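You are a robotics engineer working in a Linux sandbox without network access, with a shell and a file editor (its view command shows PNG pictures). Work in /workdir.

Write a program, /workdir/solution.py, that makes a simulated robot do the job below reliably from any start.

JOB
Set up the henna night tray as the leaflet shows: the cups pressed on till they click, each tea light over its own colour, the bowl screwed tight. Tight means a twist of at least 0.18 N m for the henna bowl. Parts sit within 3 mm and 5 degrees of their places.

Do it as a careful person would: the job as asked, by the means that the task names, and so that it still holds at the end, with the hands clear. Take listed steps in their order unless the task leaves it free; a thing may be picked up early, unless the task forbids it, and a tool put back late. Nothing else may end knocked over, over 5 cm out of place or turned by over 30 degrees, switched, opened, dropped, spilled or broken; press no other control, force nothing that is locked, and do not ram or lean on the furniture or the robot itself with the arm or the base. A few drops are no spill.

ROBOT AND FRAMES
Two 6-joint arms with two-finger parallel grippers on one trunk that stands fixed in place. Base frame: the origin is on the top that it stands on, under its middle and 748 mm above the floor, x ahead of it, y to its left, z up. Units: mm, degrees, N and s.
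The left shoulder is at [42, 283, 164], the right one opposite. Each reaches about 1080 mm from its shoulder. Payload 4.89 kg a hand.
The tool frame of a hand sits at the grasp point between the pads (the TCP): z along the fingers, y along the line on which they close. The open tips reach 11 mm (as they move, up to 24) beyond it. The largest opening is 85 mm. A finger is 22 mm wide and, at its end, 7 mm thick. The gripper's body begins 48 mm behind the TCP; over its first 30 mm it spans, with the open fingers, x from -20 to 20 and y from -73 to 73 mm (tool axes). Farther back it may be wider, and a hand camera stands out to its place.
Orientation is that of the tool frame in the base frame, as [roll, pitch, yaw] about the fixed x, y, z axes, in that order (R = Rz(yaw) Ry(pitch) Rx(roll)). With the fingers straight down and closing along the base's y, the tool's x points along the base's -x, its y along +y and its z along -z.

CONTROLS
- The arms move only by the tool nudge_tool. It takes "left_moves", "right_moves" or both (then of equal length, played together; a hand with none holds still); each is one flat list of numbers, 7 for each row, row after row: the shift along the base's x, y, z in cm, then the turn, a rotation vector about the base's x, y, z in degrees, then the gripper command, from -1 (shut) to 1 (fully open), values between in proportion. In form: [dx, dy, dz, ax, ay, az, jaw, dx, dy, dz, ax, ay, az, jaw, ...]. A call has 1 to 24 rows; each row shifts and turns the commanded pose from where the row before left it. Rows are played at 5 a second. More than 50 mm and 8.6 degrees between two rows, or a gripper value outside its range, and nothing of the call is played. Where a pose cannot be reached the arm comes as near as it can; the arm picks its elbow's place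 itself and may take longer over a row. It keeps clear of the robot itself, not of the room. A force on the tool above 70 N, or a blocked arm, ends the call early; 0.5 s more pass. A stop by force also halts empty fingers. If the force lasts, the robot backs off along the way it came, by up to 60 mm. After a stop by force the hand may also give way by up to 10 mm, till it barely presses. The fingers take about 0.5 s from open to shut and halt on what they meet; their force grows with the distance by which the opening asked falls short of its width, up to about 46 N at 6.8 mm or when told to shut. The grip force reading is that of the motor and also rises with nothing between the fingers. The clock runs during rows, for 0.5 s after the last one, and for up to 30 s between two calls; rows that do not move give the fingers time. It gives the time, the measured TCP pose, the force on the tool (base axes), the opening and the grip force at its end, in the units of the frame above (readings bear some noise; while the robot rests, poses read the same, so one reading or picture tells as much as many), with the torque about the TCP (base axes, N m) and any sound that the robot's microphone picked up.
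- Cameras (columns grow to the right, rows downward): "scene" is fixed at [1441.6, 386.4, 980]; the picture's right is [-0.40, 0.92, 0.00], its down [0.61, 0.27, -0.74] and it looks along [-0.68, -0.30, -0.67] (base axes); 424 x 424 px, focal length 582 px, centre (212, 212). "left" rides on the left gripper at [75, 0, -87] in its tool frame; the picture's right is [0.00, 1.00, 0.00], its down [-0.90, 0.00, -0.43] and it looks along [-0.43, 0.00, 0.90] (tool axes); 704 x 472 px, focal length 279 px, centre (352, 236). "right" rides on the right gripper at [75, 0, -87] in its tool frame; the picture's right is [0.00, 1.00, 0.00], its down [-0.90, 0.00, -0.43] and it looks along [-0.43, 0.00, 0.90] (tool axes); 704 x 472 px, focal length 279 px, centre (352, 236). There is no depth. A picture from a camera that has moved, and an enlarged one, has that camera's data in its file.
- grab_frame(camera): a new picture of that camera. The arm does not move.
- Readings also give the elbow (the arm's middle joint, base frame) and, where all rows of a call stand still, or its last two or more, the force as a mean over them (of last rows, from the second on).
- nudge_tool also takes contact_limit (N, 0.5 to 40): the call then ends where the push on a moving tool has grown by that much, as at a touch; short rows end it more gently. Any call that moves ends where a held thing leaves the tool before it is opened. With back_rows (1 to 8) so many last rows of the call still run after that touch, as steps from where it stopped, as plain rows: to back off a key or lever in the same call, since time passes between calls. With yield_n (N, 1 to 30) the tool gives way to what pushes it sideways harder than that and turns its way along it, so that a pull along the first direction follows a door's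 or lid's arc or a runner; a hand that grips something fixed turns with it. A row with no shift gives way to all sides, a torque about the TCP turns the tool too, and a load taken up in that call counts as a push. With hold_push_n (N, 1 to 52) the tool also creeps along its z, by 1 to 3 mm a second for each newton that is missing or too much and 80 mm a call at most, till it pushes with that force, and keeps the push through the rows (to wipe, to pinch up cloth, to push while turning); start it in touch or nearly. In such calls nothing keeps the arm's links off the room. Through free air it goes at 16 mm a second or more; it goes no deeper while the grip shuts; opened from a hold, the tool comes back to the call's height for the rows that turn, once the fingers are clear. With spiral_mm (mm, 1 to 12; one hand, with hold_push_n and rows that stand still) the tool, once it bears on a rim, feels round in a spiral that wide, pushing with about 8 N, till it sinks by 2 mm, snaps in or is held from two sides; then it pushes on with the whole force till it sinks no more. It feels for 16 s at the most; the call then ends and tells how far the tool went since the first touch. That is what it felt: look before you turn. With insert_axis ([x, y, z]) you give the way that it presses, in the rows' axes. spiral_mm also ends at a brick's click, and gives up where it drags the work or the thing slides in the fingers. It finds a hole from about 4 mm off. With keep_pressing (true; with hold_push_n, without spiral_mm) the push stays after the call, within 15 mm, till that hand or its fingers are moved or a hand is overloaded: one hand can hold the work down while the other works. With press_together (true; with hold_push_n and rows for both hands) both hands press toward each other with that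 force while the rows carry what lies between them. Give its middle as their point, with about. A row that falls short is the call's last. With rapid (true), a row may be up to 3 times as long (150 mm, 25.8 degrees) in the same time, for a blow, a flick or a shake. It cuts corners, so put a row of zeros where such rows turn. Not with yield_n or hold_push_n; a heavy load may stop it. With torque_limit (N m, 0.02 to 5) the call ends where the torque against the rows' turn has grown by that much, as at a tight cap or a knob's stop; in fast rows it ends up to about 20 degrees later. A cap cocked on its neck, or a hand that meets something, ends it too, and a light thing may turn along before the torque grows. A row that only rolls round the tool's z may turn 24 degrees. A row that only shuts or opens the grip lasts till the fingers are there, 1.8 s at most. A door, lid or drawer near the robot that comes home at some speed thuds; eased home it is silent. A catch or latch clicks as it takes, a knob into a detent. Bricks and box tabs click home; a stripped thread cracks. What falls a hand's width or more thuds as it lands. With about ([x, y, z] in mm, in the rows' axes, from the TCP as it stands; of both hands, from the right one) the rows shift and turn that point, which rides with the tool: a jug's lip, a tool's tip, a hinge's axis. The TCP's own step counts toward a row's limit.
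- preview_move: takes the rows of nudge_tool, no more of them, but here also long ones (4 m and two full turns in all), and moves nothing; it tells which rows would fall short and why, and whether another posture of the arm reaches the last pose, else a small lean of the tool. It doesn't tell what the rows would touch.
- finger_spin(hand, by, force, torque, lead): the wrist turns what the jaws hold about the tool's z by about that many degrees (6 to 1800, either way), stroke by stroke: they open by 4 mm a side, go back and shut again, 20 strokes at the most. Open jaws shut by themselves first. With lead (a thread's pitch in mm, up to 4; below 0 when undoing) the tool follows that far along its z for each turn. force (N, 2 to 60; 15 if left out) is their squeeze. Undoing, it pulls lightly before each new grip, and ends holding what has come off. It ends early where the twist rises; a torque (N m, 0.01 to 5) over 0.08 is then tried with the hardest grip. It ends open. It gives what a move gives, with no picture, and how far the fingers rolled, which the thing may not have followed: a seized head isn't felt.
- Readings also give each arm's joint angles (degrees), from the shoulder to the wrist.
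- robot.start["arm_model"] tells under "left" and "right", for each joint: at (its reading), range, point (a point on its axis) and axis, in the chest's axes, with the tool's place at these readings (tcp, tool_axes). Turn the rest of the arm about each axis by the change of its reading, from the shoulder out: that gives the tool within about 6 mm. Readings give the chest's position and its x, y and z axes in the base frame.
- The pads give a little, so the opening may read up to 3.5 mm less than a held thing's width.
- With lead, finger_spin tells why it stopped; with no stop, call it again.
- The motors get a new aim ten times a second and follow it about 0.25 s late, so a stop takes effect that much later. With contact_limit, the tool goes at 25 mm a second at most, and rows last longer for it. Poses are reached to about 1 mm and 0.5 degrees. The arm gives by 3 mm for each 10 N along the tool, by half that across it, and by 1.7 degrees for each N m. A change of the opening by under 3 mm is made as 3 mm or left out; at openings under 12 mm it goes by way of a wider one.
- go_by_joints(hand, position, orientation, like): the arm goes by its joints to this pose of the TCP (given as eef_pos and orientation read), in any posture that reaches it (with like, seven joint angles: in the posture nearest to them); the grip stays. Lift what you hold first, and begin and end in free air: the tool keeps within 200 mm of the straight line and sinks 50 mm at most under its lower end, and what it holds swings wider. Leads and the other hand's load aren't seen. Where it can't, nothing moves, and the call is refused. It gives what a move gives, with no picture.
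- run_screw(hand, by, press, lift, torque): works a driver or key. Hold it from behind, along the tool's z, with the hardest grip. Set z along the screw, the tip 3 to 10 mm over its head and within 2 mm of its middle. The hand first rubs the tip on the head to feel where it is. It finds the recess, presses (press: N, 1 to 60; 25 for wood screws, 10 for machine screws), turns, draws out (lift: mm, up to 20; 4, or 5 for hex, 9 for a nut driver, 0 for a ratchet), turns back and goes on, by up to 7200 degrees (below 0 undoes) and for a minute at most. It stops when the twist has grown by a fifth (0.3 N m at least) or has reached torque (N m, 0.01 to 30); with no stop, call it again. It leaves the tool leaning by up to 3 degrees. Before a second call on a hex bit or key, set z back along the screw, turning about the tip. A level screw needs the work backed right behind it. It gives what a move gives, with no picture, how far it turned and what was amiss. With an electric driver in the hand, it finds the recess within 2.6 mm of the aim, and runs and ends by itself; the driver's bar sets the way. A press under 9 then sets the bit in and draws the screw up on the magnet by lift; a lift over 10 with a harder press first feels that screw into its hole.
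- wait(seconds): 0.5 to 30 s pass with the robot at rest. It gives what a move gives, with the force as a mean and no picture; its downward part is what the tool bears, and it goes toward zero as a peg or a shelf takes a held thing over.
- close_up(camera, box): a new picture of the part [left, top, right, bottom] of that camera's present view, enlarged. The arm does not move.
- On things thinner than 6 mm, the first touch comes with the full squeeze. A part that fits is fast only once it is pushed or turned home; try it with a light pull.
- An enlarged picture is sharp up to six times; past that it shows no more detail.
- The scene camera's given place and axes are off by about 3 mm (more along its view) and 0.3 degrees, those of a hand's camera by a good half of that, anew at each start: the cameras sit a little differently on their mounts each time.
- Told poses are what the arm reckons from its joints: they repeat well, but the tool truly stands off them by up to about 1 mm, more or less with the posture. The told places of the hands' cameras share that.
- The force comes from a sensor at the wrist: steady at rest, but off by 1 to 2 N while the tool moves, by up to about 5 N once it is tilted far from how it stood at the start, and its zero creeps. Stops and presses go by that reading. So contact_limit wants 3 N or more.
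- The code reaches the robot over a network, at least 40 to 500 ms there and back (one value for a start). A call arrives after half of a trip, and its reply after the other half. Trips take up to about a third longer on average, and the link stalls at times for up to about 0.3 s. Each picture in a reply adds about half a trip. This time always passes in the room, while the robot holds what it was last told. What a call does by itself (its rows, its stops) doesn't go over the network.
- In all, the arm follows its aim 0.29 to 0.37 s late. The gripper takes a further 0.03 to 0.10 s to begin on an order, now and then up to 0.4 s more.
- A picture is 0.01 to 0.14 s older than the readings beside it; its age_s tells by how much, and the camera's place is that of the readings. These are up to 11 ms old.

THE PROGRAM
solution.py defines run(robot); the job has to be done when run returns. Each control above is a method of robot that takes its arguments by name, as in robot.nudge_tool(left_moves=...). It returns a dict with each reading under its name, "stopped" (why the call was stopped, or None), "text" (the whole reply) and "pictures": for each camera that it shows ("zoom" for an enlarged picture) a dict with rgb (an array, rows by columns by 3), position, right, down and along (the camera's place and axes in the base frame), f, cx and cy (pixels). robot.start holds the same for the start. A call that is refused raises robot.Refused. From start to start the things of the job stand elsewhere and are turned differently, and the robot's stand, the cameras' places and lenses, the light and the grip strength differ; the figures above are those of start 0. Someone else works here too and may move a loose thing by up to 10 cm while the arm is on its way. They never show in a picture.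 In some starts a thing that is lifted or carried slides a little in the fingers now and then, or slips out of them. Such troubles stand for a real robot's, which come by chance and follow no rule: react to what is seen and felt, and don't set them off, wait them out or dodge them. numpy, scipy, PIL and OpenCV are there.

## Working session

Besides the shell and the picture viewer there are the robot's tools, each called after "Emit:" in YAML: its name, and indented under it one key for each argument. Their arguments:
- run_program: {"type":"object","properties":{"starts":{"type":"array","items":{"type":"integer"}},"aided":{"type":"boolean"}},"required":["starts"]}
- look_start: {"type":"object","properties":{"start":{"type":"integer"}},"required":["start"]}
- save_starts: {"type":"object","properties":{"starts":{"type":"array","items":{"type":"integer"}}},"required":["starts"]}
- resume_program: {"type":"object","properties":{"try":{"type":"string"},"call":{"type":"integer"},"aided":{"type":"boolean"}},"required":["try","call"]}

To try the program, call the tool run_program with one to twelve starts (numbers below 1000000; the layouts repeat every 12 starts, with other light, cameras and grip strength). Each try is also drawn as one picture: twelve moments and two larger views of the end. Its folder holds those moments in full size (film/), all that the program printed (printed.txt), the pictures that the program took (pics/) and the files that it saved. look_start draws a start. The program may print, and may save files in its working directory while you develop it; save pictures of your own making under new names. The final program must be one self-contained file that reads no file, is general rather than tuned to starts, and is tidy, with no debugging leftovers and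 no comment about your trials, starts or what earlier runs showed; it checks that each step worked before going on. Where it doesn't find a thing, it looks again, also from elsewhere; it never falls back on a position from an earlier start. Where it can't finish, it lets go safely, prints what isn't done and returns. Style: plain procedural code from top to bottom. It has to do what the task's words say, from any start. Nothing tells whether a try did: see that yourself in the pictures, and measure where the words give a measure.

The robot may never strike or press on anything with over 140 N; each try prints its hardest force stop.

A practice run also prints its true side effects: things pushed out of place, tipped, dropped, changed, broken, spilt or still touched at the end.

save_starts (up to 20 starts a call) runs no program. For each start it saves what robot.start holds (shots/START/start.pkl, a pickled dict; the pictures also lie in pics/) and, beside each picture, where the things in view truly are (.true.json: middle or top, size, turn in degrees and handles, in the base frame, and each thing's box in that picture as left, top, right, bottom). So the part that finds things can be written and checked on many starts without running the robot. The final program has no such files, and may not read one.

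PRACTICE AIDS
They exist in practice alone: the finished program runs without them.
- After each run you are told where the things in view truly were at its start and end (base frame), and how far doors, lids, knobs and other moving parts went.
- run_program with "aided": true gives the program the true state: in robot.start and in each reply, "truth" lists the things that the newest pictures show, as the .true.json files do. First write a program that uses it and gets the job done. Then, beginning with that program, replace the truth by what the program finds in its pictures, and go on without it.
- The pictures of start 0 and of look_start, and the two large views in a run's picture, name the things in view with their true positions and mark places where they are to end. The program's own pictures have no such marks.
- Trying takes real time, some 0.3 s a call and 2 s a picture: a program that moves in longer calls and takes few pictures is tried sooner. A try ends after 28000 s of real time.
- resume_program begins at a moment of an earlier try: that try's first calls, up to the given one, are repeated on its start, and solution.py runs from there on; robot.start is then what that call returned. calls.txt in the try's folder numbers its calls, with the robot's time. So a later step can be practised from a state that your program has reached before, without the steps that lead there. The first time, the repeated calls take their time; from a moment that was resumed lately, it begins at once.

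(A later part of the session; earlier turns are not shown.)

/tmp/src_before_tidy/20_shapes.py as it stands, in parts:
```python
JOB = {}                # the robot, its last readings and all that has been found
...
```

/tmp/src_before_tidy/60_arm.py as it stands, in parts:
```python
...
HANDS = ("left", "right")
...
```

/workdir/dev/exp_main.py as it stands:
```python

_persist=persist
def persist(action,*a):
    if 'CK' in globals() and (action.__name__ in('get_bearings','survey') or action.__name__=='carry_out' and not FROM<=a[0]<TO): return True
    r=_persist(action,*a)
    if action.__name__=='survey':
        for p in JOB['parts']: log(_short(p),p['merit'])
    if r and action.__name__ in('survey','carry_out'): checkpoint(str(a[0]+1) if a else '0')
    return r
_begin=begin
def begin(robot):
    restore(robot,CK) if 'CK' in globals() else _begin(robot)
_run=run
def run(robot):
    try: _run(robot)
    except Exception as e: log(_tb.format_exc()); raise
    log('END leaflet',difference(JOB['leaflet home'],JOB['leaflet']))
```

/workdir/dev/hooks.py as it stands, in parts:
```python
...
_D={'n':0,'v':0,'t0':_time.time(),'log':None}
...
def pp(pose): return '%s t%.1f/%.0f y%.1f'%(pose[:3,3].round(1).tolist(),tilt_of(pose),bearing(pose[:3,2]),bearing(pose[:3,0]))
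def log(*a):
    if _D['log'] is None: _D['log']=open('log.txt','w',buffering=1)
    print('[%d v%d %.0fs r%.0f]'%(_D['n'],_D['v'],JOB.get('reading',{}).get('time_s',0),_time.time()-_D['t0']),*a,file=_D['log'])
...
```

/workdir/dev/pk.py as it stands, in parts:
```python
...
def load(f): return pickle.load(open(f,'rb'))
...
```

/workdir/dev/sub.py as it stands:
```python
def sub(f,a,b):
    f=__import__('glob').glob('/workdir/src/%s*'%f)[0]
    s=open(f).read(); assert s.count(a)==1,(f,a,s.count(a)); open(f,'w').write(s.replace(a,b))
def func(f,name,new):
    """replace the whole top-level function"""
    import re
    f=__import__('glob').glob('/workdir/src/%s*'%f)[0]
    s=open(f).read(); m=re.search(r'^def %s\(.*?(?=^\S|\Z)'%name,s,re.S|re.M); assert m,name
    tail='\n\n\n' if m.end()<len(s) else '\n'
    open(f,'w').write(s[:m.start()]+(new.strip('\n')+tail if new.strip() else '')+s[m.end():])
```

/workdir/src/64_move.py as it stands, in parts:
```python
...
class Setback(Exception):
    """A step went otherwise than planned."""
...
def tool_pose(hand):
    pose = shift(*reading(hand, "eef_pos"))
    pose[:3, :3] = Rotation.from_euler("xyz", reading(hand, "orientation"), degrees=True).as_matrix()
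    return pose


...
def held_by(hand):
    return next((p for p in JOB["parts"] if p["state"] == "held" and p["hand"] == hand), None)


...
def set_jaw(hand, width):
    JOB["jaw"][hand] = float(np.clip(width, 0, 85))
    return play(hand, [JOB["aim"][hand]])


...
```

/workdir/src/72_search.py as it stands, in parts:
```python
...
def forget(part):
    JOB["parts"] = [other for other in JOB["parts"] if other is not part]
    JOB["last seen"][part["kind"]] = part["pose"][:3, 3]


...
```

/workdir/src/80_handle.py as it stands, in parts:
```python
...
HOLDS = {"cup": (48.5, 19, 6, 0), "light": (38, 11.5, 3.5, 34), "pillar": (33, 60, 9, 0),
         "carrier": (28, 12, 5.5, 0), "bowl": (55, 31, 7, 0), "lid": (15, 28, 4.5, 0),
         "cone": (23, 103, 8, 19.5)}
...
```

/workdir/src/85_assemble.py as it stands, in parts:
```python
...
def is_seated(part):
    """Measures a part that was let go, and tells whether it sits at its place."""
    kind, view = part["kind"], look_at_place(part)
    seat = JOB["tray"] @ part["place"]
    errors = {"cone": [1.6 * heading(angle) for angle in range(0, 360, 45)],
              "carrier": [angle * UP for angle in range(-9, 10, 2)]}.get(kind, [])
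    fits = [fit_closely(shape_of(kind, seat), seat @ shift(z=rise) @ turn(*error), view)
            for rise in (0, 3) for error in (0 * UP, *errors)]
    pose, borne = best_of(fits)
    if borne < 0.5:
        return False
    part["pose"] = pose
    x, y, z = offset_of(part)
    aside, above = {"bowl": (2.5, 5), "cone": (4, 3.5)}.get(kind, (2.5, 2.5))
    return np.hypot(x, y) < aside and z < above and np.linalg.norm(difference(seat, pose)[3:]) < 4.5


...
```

Emit:
run_program:
  starts: [61,73,64,71,60,72,65,69,70,63,76,83]

```text
start 61: the program ran to its end; ended at 1016 s after 394 calls; force stops 0; side effects: none; picture: runs/023_start61/film.png
truly, at the start (base frame, mm): henna tray middle [463.0, 58.0, 45.0], turned 89.0 degrees; turned pillar middle [493.0, 428.0, 37.0], turned 88.0 degrees; cone carrier middle [558.0, 310.0, 15.0], turned 118.0 degrees; domed lid middle [586.0, -155.0, 25.0], turned 89.0 degrees; bridal henna cone middle [407.0, 277.0, 66.0], turned 88.0 degrees; tea light middle [458.0, -232.0, 14.0], turned 89.0 degrees; bridal henna cone middle [409.0, 327.0, 66.0], turned 88.0 degrees; tea light middle [547.0, -346.0, 14.0], turned -152.0 degrees; bridal henna cone middle [411.0, 377.0, 66.0], turned 88.0 degrees; tea light middle [602.0, -237.0, 14.0], turned 154.0 degrees; bridal henna cone middle [413.0, 427.0, 66.0], turned 88.0 degrees; tea light middle [514.0, -175.0, 14.0], turned 174.0 degrees; henna bowl middle [603.0, 496.0, 20.0], turned 175.0 degrees; candle cup middle [379.0, -333.0, 18.0], turned -1.0 degrees; candle cup middle [365.0, -221.0, 18.0], turned 107.0 degrees; candle cup middle [283.0, -160.0, 10.0], turned 65.0 degrees
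truly, at the end (base frame, mm): henna tray middle [462.0, 59.0, 45.0], turned 89.0 degrees; turned pillar middle [462.0, 59.0, 34.0], turned 52.0 degrees; cone carrier middle [462.0, 58.0, 74.0], turned 89.0 degrees; domed lid middle [462.0, 59.0, 136.0], turned 118.0 degrees; bridal henna cone middle [462.0, 5.0, 63.0], turned 103.0 degrees; tea light middle [530.0, -11.0, 27.0], turned 134.0 degrees; bridal henna cone middle [513.0, 56.0, 63.0], turned 177.0 degrees; tea light middle [391.0, -9.0, 27.0], turned 178.0 degrees; bridal henna cone middle [461.0, 110.0, 63.0], turned 72.0 degrees; tea light middle [394.0, 129.0, 27.0], turned 124.0 degrees; bridal henna cone middle [409.0, 59.0, 63.0], turned 103.0 degrees; tea light middle [532.0, 127.0, 27.0], turned -93.0 degrees; henna bowl middle [462.0, 59.0, 103.0], turned 150.0 degrees; candle cup middle [391.0, -9.0, 15.0], turned 9.0 degrees; candle cup middle [530.0, -12.0, 15.0], turned -150.0 degrees; candle cup middle [532.0, 127.0, 15.0], turned 3.0 degrees
Setback: the left hand did not arrive (stopped in row 11 (left hand): the held thing left the tool; the commanded pose is now the measured one).

start 73: the program ran to its end; ended at 833 s after 356 calls; force stops 0; side effects: none; picture: runs/023_start73/film.png
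truly, at the start (base frame, mm): henna tray middle [463.0, 58.0, 46.0], turned 89.0 degrees; turned pillar middle [493.0, 428.0, 38.0], turned 88.0 degrees; cone carrier middle [558.0, 310.0, 16.0], turned 118.0 degrees; domed lid middle [586.0, -155.0, 26.0], turned 89.0 degrees; bridal henna cone middle [407.0, 277.0, 67.0], turned 88.0 degrees; tea light middle [458.0, -232.0, 15.0], turned 89.0 degrees; bridal henna cone middle [409.0, 327.0, 67.0], turned 88.0 degrees; tea light middle [547.0, -346.0, 15.0], turned -152.0 degrees; bridal henna cone middle [411.0, 377.0, 67.0], turned 88.0 degrees; tea light middle [602.0, -237.0, 15.0], turned 154.0 degrees; bridal henna cone middle [413.0, 427.0, 67.0], turned 88.0 degrees; tea light middle [514.0, -175.0, 15.0], turned 174.0 degrees; henna bowl middle [603.0, 496.0, 22.0], turned 175.0 degrees; candle cup middle [379.0, -333.0, 19.0], turned -1.0 degrees; candle cup middle [365.0, -221.0, 19.0], turned 107.0 degrees; candle cup middle [283.0, -160.0, 11.0], turned 65.0 degrees
truly, at the end (base frame, mm): henna tray middle [454.0, 66.0, 46.0], turned 96.0 degrees; turned pillar middle [454.0, 66.0, 35.0], turned 50.0 degrees; cone carrier middle [454.0, 67.0, 75.0], turned 96.0 degrees; domed lid middle [455.0, 67.0, 137.0], turned 110.0 degrees; bridal henna cone middle [459.0, 16.0, 64.0], turned 108.0 degrees; tea light middle [530.0, 5.0, 28.0], turned 126.0 degrees; bridal henna cone middle [506.0, 72.0, 64.0], turned -177.0 degrees; tea light middle [393.0, -10.0, 28.0], turned -160.0 degrees; bridal henna cone middle [450.0, 117.0, 64.0], turned 93.0 degrees; tea light middle [378.0, 129.0, 28.0], turned 130.0 degrees; bridal henna cone middle [402.0, 61.0, 64.0], turned 123.0 degrees; tea light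 middle [516.0, 143.0, 28.0], turned -90.0 degrees; henna bowl middle [454.0, 66.0, 104.0], turned 86.0 degrees; candle cup middle [392.0, -10.0, 16.0], turned 20.0 degrees; candle cup middle [530.0, 5.0, 16.0], turned -143.0 degrees; candle cup middle [516.0, 143.0, 16.0], turned 11.0 degrees

start 64: the program ran to its end; ended at 882 s after 379 calls; force stops 0; side effects: none; picture: runs/023_start64/film.png
truly, at the start (base frame, mm): henna tray middle [358.0, 28.0, 41.0], turned 47.0 degrees; turned pillar middle [612.0, 297.0, 33.0], turned 47.0 degrees; cone carrier middle [586.0, 165.0, 11.0], turned 77.0 degrees; domed lid middle [308.0, -208.0, 21.0], turned 49.0 degrees; bridal henna cone middle [448.0, 237.0, 62.0], turned 47.0 degrees; tea light middle [161.0, -183.0, 10.0], turned 49.0 degrees; bridal henna cone middle [482.0, 274.0, 62.0], turned 47.0 degrees; tea light middle [209.0, -346.0, 10.0], turned -115.0 degrees; bridal henna cone middle [516.0, 311.0, 62.0], turned 47.0 degrees; tea light middle [238.0, -250.0, 10.0], turned 49.0 degrees; bridal henna cone middle [550.0, 348.0, 62.0], turned 47.0 degrees; tea light middle [212.0, -125.0, 10.0], turned 49.0 degrees; henna bowl middle [763.0, 250.0, 17.0], turned -178.0 degrees; candle cup middle [30.0, -179.0, 14.0], turned -166.0 degrees; candle cup middle [115.0, -140.0, 14.0], turned 66.0 degrees; candle cup middle [137.0, -45.0, 14.0], turned 63.0 degrees
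truly, at the end (base frame, mm): henna tray middle [357.0, 26.0, 41.0], turned 43.0 degrees; turned pillar middle [356.0, 26.0, 30.0], turned 1.0 degrees; cone carrier middle [356.0, 25.0, 70.0], turned 43.0 degrees; domed lid middle [357.0, 25.0, 132.0], turned 62.0 degrees; bridal henna cone middle [396.0, 60.0, 59.0], turned -134.0 degrees; tea light middle [360.0, 124.0, 23.0], turned 167.0 degrees; bridal henna cone middle [321.0, 64.0, 59.0], turned -30.0 degrees; tea light middle [455.0, 23.0, 23.0], turned -87.0 degrees; bridal henna cone middle [318.0, -11.0, 59.0], turned 46.0 degrees; tea light middle [353.0, -72.0, 23.0], turned 152.0 degrees; bridal henna cone middle [392.0, -11.0, 59.0], turned 90.0 degrees; tea light middle [259.0, 29.0, 23.0], turned -12.0 degrees; henna bowl middle [357.0, 26.0, 99.0], turned -106.0 degrees; candle cup middle [455.0, 22.0, 11.0], turned 132.0 degrees; candle cup middle [259.0, 29.0, 11.0], turned -25.0 degrees; candle cup middle [360.0, 124.0, 11.0], turned 46.0 degrees

start 71: the program ran to its end; ended at 906 s after 392 calls; force stops 0; side effects: none; picture: runs/023_start71/film.png
truly, at the start (base frame, mm): henna tray middle [351.0, -63.0, 44.0], turned 134.0 degrees; turned pillar middle [74.0, 191.0, 36.0], turned 138.0 degrees; cone carrier middle [206.0, 167.0, 14.0], turned 168.0 degrees; domed lid middle [589.0, -89.0, 24.0], turned -129.0 degrees; bridal henna cone middle [136.0, 28.0, 65.0], turned 138.0 degrees; tea light middle [575.0, -254.0, 13.0], turned -14.0 degrees; bridal henna cone middle [99.0, 62.0, 65.0], turned 138.0 degrees; tea light middle [735.0, -223.0, 13.0], turned 46.0 degrees; bridal henna cone middle [61.0, 95.0, 65.0], turned 138.0 degrees; tea light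 middle [637.0, -155.0, 13.0], turned -112.0 degrees; bridal henna cone middle [24.0, 128.0, 65.0], turned 138.0 degrees; tea light middle [491.0, -185.0, 13.0], turned -40.0 degrees; henna bowl middle [160.0, 281.0, 25.0], turned 48.0 degrees; candle cup middle [575.0, -390.0, 17.0], turned 25.0 degrees; candle cup middle [500.0, -320.0, 17.0], turned 123.0 degrees; candle cup middle [408.0, -294.0, 14.0], turned 7.0 degrees
truly, at the end (base frame, mm): henna tray middle [350.0, -64.0, 44.0], turned 133.0 degrees; turned pillar middle [351.0, -64.0, 33.0], turned 97.0 degrees; cone carrier middle [350.0, -64.0, 73.0], turned 133.0 degrees; domed lid middle [350.0, -64.0, 135.0], turned -115.0 degrees; bridal henna cone middle [387.0, -101.0, 62.0], turned 151.0 degrees; tea light middle [252.0, -62.0, 26.0], turned 118.0 degrees; bridal henna cone middle [389.0, -28.0, 62.0], turned -118.0 degrees; tea light middle [347.0, -163.0, 26.0], turned 89.0 degrees; bridal henna cone middle [315.0, -27.0, 62.0], turned 122.0 degrees; tea light middle [449.0, -67.0, 26.0], turned 141.0 degrees; bridal henna cone middle [312.0, -101.0, 62.0], turned -179.0 degrees; tea light middle [353.0, 33.0, 26.0], turned -56.0 degrees; henna bowl middle [350.0, -64.0, 102.0], turned -12.0 degrees; candle cup middle [347.0, -162.0, 14.0], turned 99.0 degrees; candle cup middle [353.0, 34.0, 14.0], turned 61.0 degrees; candle cup middle [448.0, -67.0, 14.0], turned 159.0 degrees
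Setback: the lid is no longer where it was.

start 60: the simulator could not run this start; take another

start 72: the program ran to its end; ended at 788 s after 333 calls; force stops 0; side effects: none; picture: runs/023_start72/film.png
truly, at the start (base frame, mm): henna tray middle [359.0, 49.0, 38.0], turned 47.0 degrees; turned pillar middle [639.0, 291.0, 30.0], turned 47.0 degrees; cone carrier middle [612.0, 160.0, 8.0], turned 77.0 degrees; domed lid middle [350.0, -217.0, 18.0], turned -151.0 degrees; bridal henna cone middle [475.0, 232.0, 59.0], turned 47.0 degrees; tea light middle [209.0, -171.0, 7.0], turned 137.0 degrees; bridal henna cone middle [509.0, 269.0, 59.0], turned 47.0 degrees; tea light middle [226.0, -322.0, 7.0], turned 89.0 degrees; bridal henna cone middle [543.0, 305.0, 59.0], turned 47.0 degrees; tea light middle [307.0, -274.0, 7.0], turned 46.0 degrees; bridal henna cone middle [577.0, 342.0, 59.0], turned 47.0 degrees; tea light middle [298.0, -151.0, 7.0], turned -13.0 degrees; henna bowl middle [784.0, 204.0, 19.0], turned -88.0 degrees; candle cup middle [55.0, -197.0, 11.0], turned 24.0 degrees; candle cup middle [131.0, -129.0, 11.0], turned -46.0 degrees; candle cup middle [168.0, -52.0, 11.0], turned -82.0 degrees
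truly, at the end (base frame, mm): henna tray middle [356.0, 47.0, 38.0], turned 52.0 degrees; turned pillar middle [356.0, 46.0, 27.0], turned 61.0 degrees; cone carrier middle [356.0, 46.0, 67.0], turned 52.0 degrees; domed lid middle [357.0, 46.0, 129.0], turned -129.0 degrees; bridal henna cone middle [387.0, 87.0, 56.0], turned -111.0 degrees; tea light middle [344.0, 144.0, 20.0], turned -95.0 degrees; bridal henna cone middle [315.0, 79.0, 56.0], turned 99.0 degrees; tea light middle [454.0, 59.0, 20.0], turned 36.0 degrees; bridal henna cone middle [325.0, 6.0, 56.0], turned 97.0 degrees; tea light middle [369.0, -51.0, 20.0], turned 158.0 degrees; bridal henna cone middle [399.0, 15.0, 56.0], turned 144.0 degrees; tea light middle [258.0, 35.0, 20.0], turned -71.0 degrees; henna bowl middle [356.0, 47.0, 96.0], turned -89.0 degrees; candle cup middle [454.0, 59.0, 8.0], turned -29.0 degrees; candle cup middle [259.0, 34.0, 8.0], turned -84.0 degrees; candle cup middle [344.0, 144.0, 8.0], turned -75.0 degrees

start 65: the simulator could not run this start; take another

start 69: the program ran to its end; ended at 821 s after 339 calls; force stops 0; side effects: none; picture: runs/023_start69/film.png
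truly, at the start (base frame, mm): henna tray middle [384.0, 23.0, 39.0], turned 44.0 degrees; turned pillar middle [653.0, 253.0, 31.0], turned 67.0 degrees; cone carrier middle [618.0, 122.0, 9.0], turned -29.0 degrees; domed lid middle [292.0, -212.0, 19.0], turned 36.0 degrees; bridal henna cone middle [467.0, 239.0, 60.0], turned 45.0 degrees; tea light middle [176.0, -169.0, 8.0], turned 3.0 degrees; bridal henna cone middle [502.0, 274.0, 60.0], turned 45.0 degrees; tea light middle [121.0, -308.0, 8.0], turned 139.0 degrees; bridal henna cone middle [538.0, 309.0, 60.0], turned 45.0 degrees; tea light middle [209.0, -218.0, 8.0], turned 119.0 degrees; bridal henna cone middle [573.0, 344.0, 60.0], turned 45.0 degrees; tea light middle [280.0, -134.0, 8.0], turned -70.0 degrees; henna bowl middle [747.0, 188.0, 20.0], turned 51.0 degrees; candle cup middle [45.0, -139.0, 12.0], turned -54.0 degrees; candle cup middle [108.0, -93.0, 12.0], turned -54.0 degrees; candle cup middle [165.0, -19.0, 12.0], turned -50.0 degrees
truly, at the end (base frame, mm): henna tray middle [383.0, 23.0, 39.0], turned 44.0 degrees; turned pillar middle [382.0, 24.0, 28.0], turned 36.0 degrees; cone carrier middle [382.0, 23.0, 68.0], turned -46.0 degrees; domed lid middle [383.0, 22.0, 130.0], turned 65.0 degrees; bridal henna cone middle [418.0, 59.0, 57.0], turned -137.0 degrees; tea light middle [385.0, 121.0, 21.0], turned 107.0 degrees; bridal henna cone middle [346.0, 59.0, 57.0], turned 103.0 degrees; tea light middle [480.0, 22.0, 21.0], turned -133.0 degrees; bridal henna cone middle [345.0, -14.0, 57.0], turned 43.0 degrees; tea light middle [381.0, -75.0, 21.0], turned -137.0 degrees; bridal henna cone middle [420.0, -15.0, 57.0], turned 88.0 degrees; tea light middle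 [285.0, 25.0, 21.0], turned -132.0 degrees; henna bowl middle [383.0, 23.0, 97.0], turned 1.0 degrees; candle cup middle [481.0, 21.0, 9.0], turned -115.0 degrees; candle cup middle [285.0, 25.0, 9.0], turned -55.0 degrees; candle cup middle [384.0, 121.0, 9.0], turned -110.0 degrees

start 70: the program ran to its end; ended at 763 s after 326 calls; force stops 0; side effects: none; picture: runs/023_start70/film.png
truly, at the start (base frame, mm): henna tray middle [531.0, -22.0, 38.0], turned 86.0 degrees; turned pillar middle [544.0, 341.0, 30.0], turned 86.0 degrees; cone carrier middle [605.0, 221.0, 8.0], turned 116.0 degrees; domed lid middle [604.0, -216.0, 18.0], turned 78.0 degrees; bridal henna cone middle [452.0, 192.0, 59.0], turned 86.0 degrees; tea light middle [504.0, -306.0, 7.0], turned -128.0 degrees; bridal henna cone middle [456.0, 242.0, 59.0], turned 86.0 degrees; tea light middle [597.0, -413.0, 7.0], turned 26.0 degrees; bridal henna cone middle [460.0, 292.0, 59.0], turned 86.0 degrees; tea light middle [627.0, -333.0, 7.0], turned -57.0 degrees; bridal henna cone middle [464.0, 342.0, 59.0], turned 86.0 degrees; tea light middle [522.0, -224.0, 7.0], turned 29.0 degrees; henna bowl middle [714.0, 388.0, 14.0], turned -43.0 degrees; candle cup middle [402.0, -388.0, 11.0], turned -4.0 degrees; candle cup middle [408.0, -311.0, 11.0], turned -4.0 degrees; candle cup middle [354.0, -233.0, 7.0], turned -163.0 degrees
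truly, at the end (base frame, mm): henna tray middle [529.0, -21.0, 38.0], turned 87.0 degrees; turned pillar middle [530.0, -21.0, 27.0], turned 49.0 degrees; cone carrier middle [530.0, -22.0, 67.0], turned 87.0 degrees; domed lid middle [530.0, -21.0, 129.0], turned 107.0 degrees; bridal henna cone middle [531.0, 29.0, 56.0], turned 68.0 degrees; tea light middle [464.0, 52.0, 20.0], turned -161.0 degrees; bridal henna cone middle [477.0, -19.0, 56.0], turned 158.0 degrees; tea light middle [602.0, 45.0, 20.0], turned 128.0 degrees; bridal henna cone middle [527.0, -75.0, 56.0], turned 98.0 degrees; tea light middle [596.0, -95.0, 20.0], turned 60.0 degrees; bridal henna cone middle [582.0, -24.0, 56.0], turned -172.0 degrees; tea light middle [457.0, -87.0, 20.0], turned -34.0 degrees; henna bowl middle [529.0, -21.0, 96.0], turned -144.0 degrees; candle cup middle [602.0, 45.0, 8.0], turned 113.0 degrees; candle cup middle [457.0, -87.0, 8.0], turned 82.0 degrees; candle cup middle [463.0, 51.0, 8.0], turned -123.0 degrees
Setback: the carrier is no longer where it was.

start 63: the simulator could not run this start; take another

start 76: the simulator could not run this start; take another

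start 83: the program ran to its end; ended at 808 s after 373 calls; force stops 0; side effects: none; picture: runs/023_start83/film.png
truly, at the start (base frame, mm): henna tray middle [352.0, -62.0, 42.0], turned 134.0 degrees; turned pillar middle [74.0, 191.0, 34.0], turned 138.0 degrees; cone carrier middle [206.0, 167.0, 12.0], turned 168.0 degrees; domed lid middle [589.0, -89.0, 22.0], turned -129.0 degrees; bridal henna cone middle [136.0, 28.0, 63.0], turned 138.0 degrees; tea light middle [575.0, -254.0, 11.0], turned -14.0 degrees; bridal henna cone middle [99.0, 62.0, 63.0], turned 138.0 degrees; tea light middle [735.0, -223.0, 11.0], turned 46.0 degrees; bridal henna cone middle [61.0, 95.0, 63.0], turned 138.0 degrees; tea light middle [637.0, -155.0, 11.0], turned -112.0 degrees; bridal henna cone middle [24.0, 128.0, 63.0], turned 138.0 degrees; tea light middle [491.0, -185.0, 11.0], turned -40.0 degrees; henna bowl middle [160.0, 281.0, 23.0], turned 48.0 degrees; candle cup middle [575.0, -390.0, 15.0], turned 25.0 degrees; candle cup middle [500.0, -320.0, 15.0], turned 123.0 degrees; candle cup middle [408.0, -294.0, 12.0], turned 7.0 degrees
truly, at the end (base frame, mm): henna tray middle [350.0, -64.0, 42.0], turned 127.0 degrees; turned pillar middle [350.0, -64.0, 31.0], turned 91.0 degrees; cone carrier middle [350.0, -64.0, 71.0], turned 128.0 degrees; domed lid middle [351.0, -63.0, 133.0], turned -121.0 degrees; bridal henna cone middle [382.0, -105.0, 60.0], turned -64.0 degrees; tea light middle [253.0, -51.0, 24.0], turned -67.0 degrees; bridal henna cone middle [392.0, -31.0, 60.0], turned -154.0 degrees; tea light middle [338.0, -161.0, 24.0], turned 93.0 degrees; bridal henna cone middle [318.0, -21.0, 60.0], turned -49.0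 degrees; tea light middle [448.0, -77.0, 24.0], turned 136.0 degrees; bridal henna cone middle [309.0, -94.0, 60.0], turned 176.0 degrees; tea light middle [363.0, 34.0, 24.0], turned -63.0 degrees; henna bowl middle [350.0, -64.0, 100.0], turned -15.0 degrees; candle cup middle [338.0, -161.0, 12.0], turned 93.0 degrees; candle cup middle [363.0, 33.0, 12.0], turned 160.0 degrees; candle cup middle [448.0, -77.0, 12.0], turned 167.0 degrees
```

```bash
cd /workdir; ./sm 23; ls runs/023_start61 | grep -v '^v[0-9]\|^ck_'; ls runs/023_start61/film; ls shots/0/pics; python3 -c "
import json;d=json.load(open('shots/0/pics/000_scene.true.json'));print(json.dumps(d)[:1200])"; grep -h 'SEAT' runs/023_start*/log.txt | grep -E 'cone|carrier' | cut -d']' -f2- | head -50
```

```text
== 023_start61 394 1015.7 s nudge_tool
[186 v54] > make_room (<pillar red loose [493.2,427.9,5.3] t0.0/156 y0.0>)
[227 v66] > make_room (<bowl  loose [597.9,479.3,9.7] t60.5/74 y75.0>)
[248 v72]    . nudge_ l 24  [558.6,357.5,163.7] [-177.7,-40.7,-137.0] F [1.5,1.1,0.7] Mz -0.04 w 0.0 30.0 ['heard: thud','stopped in row 11 (left hand): the held thing le
[248 v72] !! line_up ('the left hand did not arrive (stopped in row 11 (left hand): the held thing left the tool; the commanded pose is now the measured one)') 
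[254 v75] > make_room (<bowl  loose [585.0,399.2,18.2] t60.7/-9 y-0.1>)
[394 v111] END leaflet [ 3.33  3.33  2.16  0.17 -1.05  0.77]
== 023_start64 379 882.2 s nudge_tool
[77 v28] > make_room (<cup  loose [85.9,-260.9,3.6] t0.1/-159 y0.0>)
[83 v30] > put_down (<cup  held [86.3,-261.9,2.2] t0.0/114 y0.0>,[106.6,-230.9,2.2] t0.0/0 y-90.0)
[170 v50] > make_room (<light green loose [209.3,-345.1,3.2] t0.0/-123 y-0.0>)
[176 v52] > put_down (<light green held [209.3,-345.9,2.2] t0.0/45 y0.0>,[214.8,-325.9,2.2] t0.0/0 y15.0)
[197 v57] > make_room (<pillar red loose [611.6,297.6,1.9] t0.0/35 y-0.0>)
[237 v69] > make_room (<bowl  loose [749.2,238.2,7.7] t60.9/43 y45.0>)
[245 v71] > put_down (<bowl  held [750.0,238.1,6.9] t60.9/43 y45.0>,[700.3,187.0,16.2] t61.0/90 y90.0)
[250 v71] > make_room (<bowl  loose [700.4,187.6,15.1] t61.0/90 y89.8>)
[256 v73] > put_down (<bowl  held [700.2,187.0,16.2] t61.3/88 y89.7>,[692.2,195.7,2.2] t0.0/0 y120.0)
[379 v103] END leaflet [ 1.19 -0.58 -0.    0.   -0.    0.14]
== 023_start69 339 820.9 s nudge_tool
[160 v47] > make_room (<light green loose [121.5,-307.9,0.2] t0.1/-121 y-0.0>)
[166 v49] > put_down (<light green held [120.9,-308.7,-0.8] t0.0/60 y-0.0>,[170.3,-281.8,-0.8] t0.0/0 y-0.0)
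[213 v61] > make_room (<bowl  loose [747.9,187.0,-1.7] t0.1/51 y0.0>)
[339 v94] END leaflet [-7.33 -2.74 -3.42  0.11  0.86 -0.  ]
== 023_start70 326 762.9 s nudge_tool
[197 v56] !! measure ('the carrier is no longer where it was') 
[326 v90] END leaflet [0. 0. 0. 0. 0. 0.]
== 023_start71 392 905.8 s nudge_tool
[55 v28] > make_room (<cup  loose [411.9,-290.0,3.7] t22.7/-133 y-119.9>)
[61 v30] > put_down (<cup  held [411.9,-290.2,3.6] t22.3/-132 y-119.7>,[454.3,-265.6,5.2] t0.0/0 y-60.0)
[107 v38] > make_room (<cup  loose [620.2,-305.0,5.1] t0.1/152 y0.0>)
[115 v40] > put_down (<cup  held [620.9,-305.0,5.2] t0.0/136 y-0.0>,[567.8,-318.6,5.2] t0.0/0 y-15.0)
[139 v44] > make_room (<cup  loose [575.2,-389.6,5.1] t0.0/57 y0.0>)
[145 v46] > put_down (<cup  held [576.1,-390.2,5.2] t0.0/106 y0.0>,[525.9,-329.5,5.2] t0.0/0 y15.0)
[214 v62] > make_room (<light green loose [735.3,-222.8,6.1] t0.1/7 y-0.0>)
[222 v64] > put_down (<light green held [735.5,-222.7,5.2] t0.0/-45 y-0.1>,[705.5,-200.3,5.2] t0.0/0 y15.0)
[270 v76] > make_room (<bowl  loose [161.1,281.7,4.7] t0.1/-92 y-0.0>)
[276 v78] > put_down (<bowl  held [160.4,280.9,5.2] t0.0/73 y0.1>,[150.7,247.2,5.2] t0.0/0 y0.0)
[312 v84] !! measure ('the lid is no longer where it was') 
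[392 v108] END leaflet [0. 0. 0. 0. 0. 0.]
== 023_start72 333 787.8 s nudge_tool
[174 v51] > make_room (<pillar red loose [638.0,291.1,-2.0] t0.1/119 y0.0>)
[182 v53] > put_down (<pillar red held [638.8,292.3,-2.0] t0.0/97 y0.1>,[605.2,261.0,-2.0] t0.0/0 y0.0)
[215 v61] > make_room (<bowl  loose [782.8,203.3,-2.0] t0.2/-16 y0.0>)
[221 v63] > put_down (<bowl  held [784.0,204.4,-2.0] t0.0/38 y-0.1>,[692.7,196.4,-2.0] t0.0/0 y15.0)
[333 v90] END leaflet [0. 0. 0. 0. 0. 0.]
== 023_start73 356 833.3 s nudge_tool
[185 v55] > make_room (<pillar red loose [493.5,428.3,7.0] t0.1/-159 y0.0>)
[226 v67] > make_room (<bowl  loose [598.2,479.7,11.8] t60.5/73 y75.0>)
[356 v101] END leaflet [-2.12  2.65 -1.42 -0.76 -0.09  0.42]
== 023_start83 373 807.7 s nudge_tool
[39 v19] > make_room (<cup  loose [410.1,-291.2,1.4] t19.1/-133 y-120.1>)
[47 v21] > put_down (<cup  held [410.4,-289.9,0.1] t22.4/-131 y-119.7>,[453.9,-265.5,2.8] t0.0/0 y-45.0)
[95 v29] > make_room (<cup  loose [619.7,-304.2,2.5] t0.0/119 y0.0>)
[101 v31] > put_down (<cup  held [618.4,-304.9,2.8] t0.0/-91 y0.0>,[567.5,-318.2,2.8] t0.0/0 y-15.0)
[125 v35] > make_room (<cup  loose [575.0,-388.8,2.7] t0.1/-32 y-0.0>)
[131 v37] > put_down (<cup  held [574.1,-388.9,2.8] t0.0/110 y0.0>,[525.7,-329.2,2.8] t0.0/0 y15.0)
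[200 v53] > make_room (<light green loose [734.3,-221.6,3.4] t0.0/1 y-0.0>)
[206 v55] > put_down (<light green held [733.7,-222.3,2.8] t0.0/-57 y-0.1>,[704.9,-199.5,2.8] t0.0/0 y0.0)
[254 v67] > make_room (<bowl  loose [159.7,281.5,2.7] t0.1/77 y-0.0>)
[260 v69] > put_down (<bowl  held [160.0,281.4,2.8] t0.0/-86 y-0.1>,[149.4,246.7,2.8] t0.0/0 y0.0)
[373 v96] END leaflet [0. 0. 0. 0. 0. 0.]
calls.txt
film
film.png
log.txt
pics
printed.txt
solution.py
00_0s.png
01_35s.png
02_71s.png
03_101s.png
04_163s.png
05_232s.png
06_286s.png
07_397s.png
08_503s.png
09_624s.png
10_927s.png
11_1016s.png
000_left.json
000_left.png
000_left.true.json
000_right.json
000_right.png
000_right.true.json
000_scene.json
000_scene.png
000_scene.true.json
{"time_s": 0.0, "things": [{"name": "henna tray", "centre": [359.0, 49.0, 39.0], "size": [272.0, 272.0, 94.0], "yaw": 47.0, "tilt": 0, "foot_top_z": [-8.0, 86.0], "box": [205, 165, 314, 237]}, {"name": "turned pillar", "centre": [639.0, 291.0, 31.0], "size": [34.0, 34.0, 62.0], "yaw": 47.0, "tilt": 0, "foot_top_z": [0.0, 62.0], "box": [313, 284, 333, 316]}, {"name": "cone carrier", "centre": [612.0, 160.0, 9.0], "size": [133.0, 133.0, 18.0], "yaw": 77.0, "tilt": 0, "foot_top_z": [0.0, 18.0], "box": [240, 261, 293, 301]}, {"name": "domed lid", "centre": [350.0, -217.0, 19.0], "size": [57.0, 57.0, 38.0], "yaw": -151.0, "tilt": 0, "foot_top_z": [0.0, 38.0], "box": [157, 160, 178, 176]}, {"name": "bridal henna cone", "centre": [475.0, 232.0, 60.0], "size": [23.0, 23.0, 120.0], "yaw": 47.0, "tilt": 0, "foot_top_z": [0.0, 120.0], "box": [315, 210, 327, 250]}, {"name": "tea light", "centre": [209.0, -171.0, 8.0], "size": [38.0, 38.0, 16.0], "yaw": 137.0, "tilt": 0, "foot_top_z": [0.0, 16.0], "box": [198, 139, 211, 151]}, {"name": "bridal henna cone", "centre":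 [509.0, 269.0, 60.0], "size": [23.0, 23.0, 120.0], "yaw": 47.0, "tilt": 0, "foot_top_z": [0.0, 120.0], "box": [326, 224, 340, 265]
 SEAT True carrier [ 0.21 -0.43 -0.3 ] 0.0 0.84
 SEAT True cone [ 0.92 -0.15 -0.34] 1.35 0.86
 SEAT True cone [ 0.57 -0.3   2.  ] 2.01 0.83
 SEAT True cone [ 0.57  0.33 -0.55] 2.2 0.76
 SEAT True cone [ 0.26 -0.03 -0.81] 0.17 0.75
 SEAT True carrier [-0.32  0.    0.12] 0.0 0.89
 SEAT True cone [-0.88  0.57  1.08] 1.33 0.76
 SEAT True cone [-0.09  0.27 -0.59] 0.1 0.74
 SEAT True cone [-0.36 -0.94  2.12] 0.73 0.75
 SEAT True cone [ 0.24  0.31 -0.67] 1.29 0.87
 SEAT True carrier [-0.37  0.15 -0.03] 0.0 0.88
 SEAT True cone [-0.02  0.28  0.01] 2.03 0.77
 SEAT True cone [ 0.13  1.1  -0.32] 2.03 0.8
 SEAT True cone [ 0.64 -1.78 -0.05] 1.09 0.72
 SEAT True cone [ 0.49 -1.36  1.92] 0.4 0.82
 SEAT True carrier [ 0.35 -0.3  -0.33] 0.0 0.87
 SEAT True cone [ 0.15  0.48 -0.41] 2.11 0.87
 SEAT True cone [ 0.38 -0.18 -0.87] 0.1 0.8
 SEAT True cone [-0.46  0.09  2.18] 1.25 0.8
 SEAT True cone [ 0.29  1.23 -0.17] 1.07 0.88
 SEAT True carrier [0.01 0.29 0.  ] 0.0 0.85
 SEAT True cone [ 0.84 -0.66  0.22] 1.8 0.71
 SEAT True cone [ 0.02 -1.61  2.18] 0.82 0.8
 SEAT True cone [ 0.2   0.28 -1.04] 0.23 0.75
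 SEAT True cone [1.23 0.09 2.26] 1.81 0.73
 SEAT True carrier [ 0.06 -0.06 -0.33] 0.0 0.86
 SEAT True cone [-0.63 -0.   -0.5 ] 2.19 0.82
 SEAT True cone [ 0.14 -0.84 -0.25] 0.74 0.82
 SEAT True cone [ 1.25 -1.05  2.84] 0.93 0.78
 SEAT True cone [-0.32 -0.6   1.48] 0.79 0.8
 SEAT True carrier [ 0.22 -0.1  -0.47] 0.0 0.84
 SEAT True cone [ 0.14 -0.37 -0.94] 2.11 0.84
 SEAT True cone [ 0.04  1.26 -0.28] 0.91 0.85
 SEAT True cone [ 0.05  0.28 -0.76] 2.09 0.84
 SEAT True cone [-0.53 -0.99 -0.93] 0.41 0.81
 SEAT True carrier [ 0.06  0.03 -0.09] 0.0 0.9
 SEAT True cone [ 0.3  -0.31  1.98] 1.22 0.78
 SEAT True cone [ 0.84 -0.24  1.43] 0.53 0.89
 SEAT True cone [ 0.52 -1.6   2.58] 0.62 0.76
 SEAT True cone [-0.4  -0.88  2.57] 2.15 0.79
```

View /workdir/runs/023_start61/film.png

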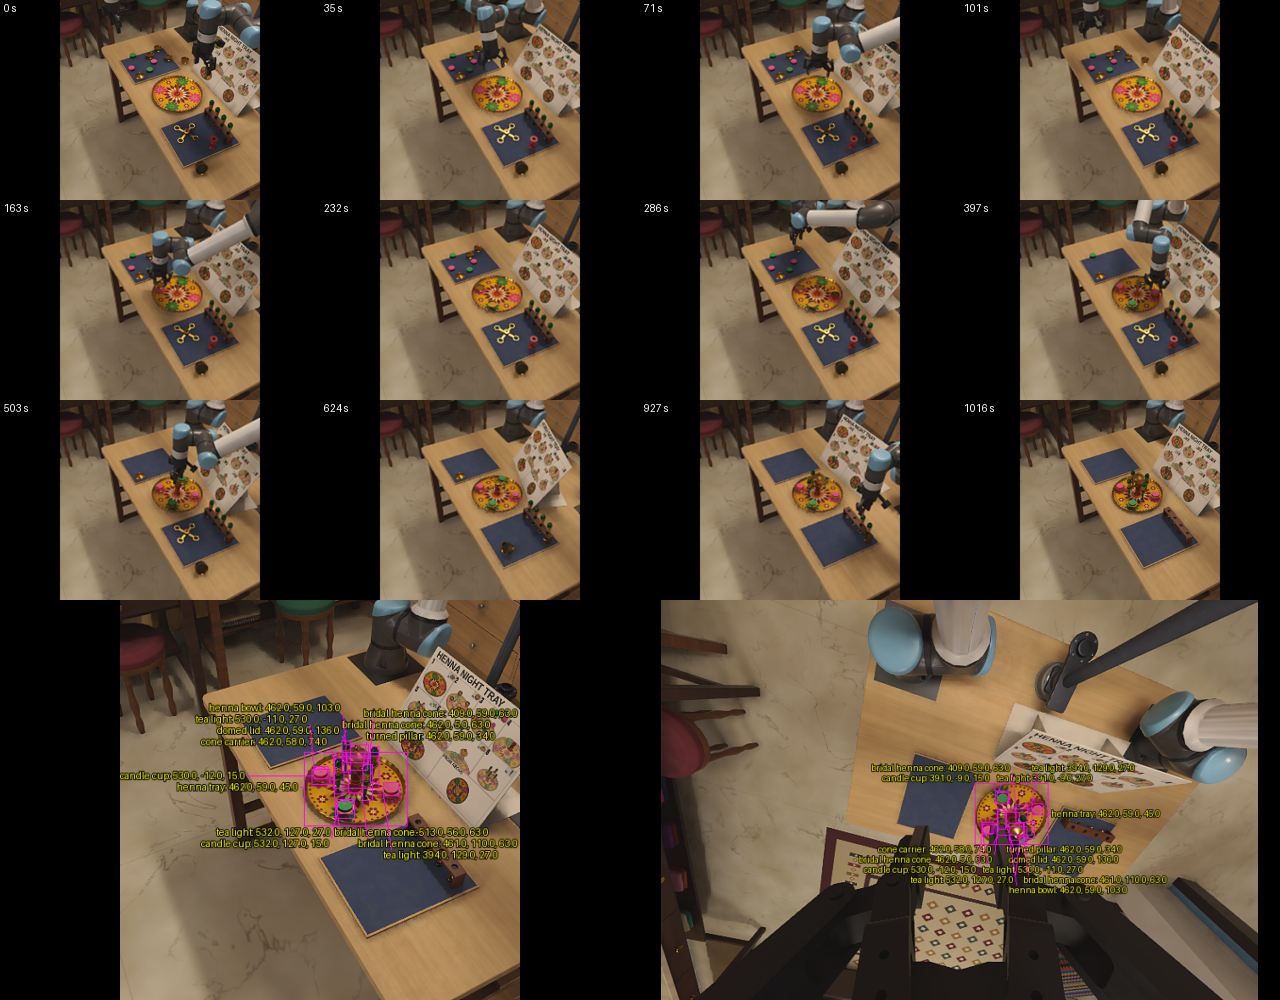

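```bash
cd /workdir && cat > /tmp/e4.py <<'EOF'
from sub import *
sub('85','"cone": (4, 3.5)','"cone": (4, 4.5)')
EOF
./py /tmp/e4.py
cat > dev/exp_drop.py <<'EOF'

# ---- dev: drops parts on the way
import random as _rnd
PDROP=globals().get('PDROP') or dict(cup=.25,light=.3,pillar=.5,carrier=.5,bowl=.4,lid=.5,cone=.6)
_play=play
_rows=rows_for
def rows_for(hand,poses):
    r=_rows(hand,poses)
    if _D.get('open'):
        m=r[hand+'_moves']
        for k in range(max(0,len(m)//7-2),len(m)//7): m[7*k+6]=min(1,(HOLDS[held_by(hand)['kind']][0]+14)/42.5-1)
    return r
def play(hand,poses,**o):
    part=held_by(hand)
    if part and _sys._getframe(1).f_code.co_name=='travel' and len(poses)>6 and not _D.get('tried'):
        _D['tried']=True
        if _rnd.random()<PDROP[part['kind']]:
            k=_rnd.randint(4,len(poses))
            if k>12: _play(hand,poses[:k-12])
            _D['open']=1; _play(hand,poses[max(0,k-12):k]); _D['open']=0
            r=_play(hand,[JOB['aim'][hand]])
            log('!! DROP',part['kind'],pp(tool_pose(hand)@part['grip']))
            raise Setback('dropped')
    return _play(hand,poses,**o)
_cmd3=_cmd2
NAMES=dict(cup='candle cup',light='tea light',pillar='turned pillar',carrier='cone carrier',bowl='henna bowl',lid='domed lid',cone='bridal henna cone')
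def command(control,**kw):
    if _time.time()-_D.get('ts',_time.time())>900: raise TimeoutError('step time')
    r=_cmd3(control,**kw)
    if r.get('truth') and kw.get('camera')=='scene' and _D.get('kind'):
        t=r['truth']; t=t['things'] if isinstance(t,dict) else t
        log('TRUTH',[(x.get('centre'),x.get('tilt')) for x in t if x['name']==NAMES[_D['kind']]])
    return r
_persist2=persist
def persist(action,*a):
    if action.__name__!='carry_out':
        _D['ts']=_time.time()+2000; return _persist2(action,*a)
    if _time.time()-_D['t0']>4500: return True
    _D['tried']=False; _D['ts']=_time.time(); _D['kind']=a[1]
    try: r=_persist2(action,*a)
    except TimeoutError: r=False
    if not r:
        log('!! STEP FAILED',a[:3]); _D['ts']=_time.time()
        for h in HANDS:
            p=held_by(h)
            if p: set_jaw(h,80); forget(p)
            _persist2(back_off,h)
        if a[1] in('pillar','carrier'): return False
    return True
EOF
./mk dev/hooks.py dev/exp_main.py dev/exp_drop.py
```

```text
2099 solution.py
```

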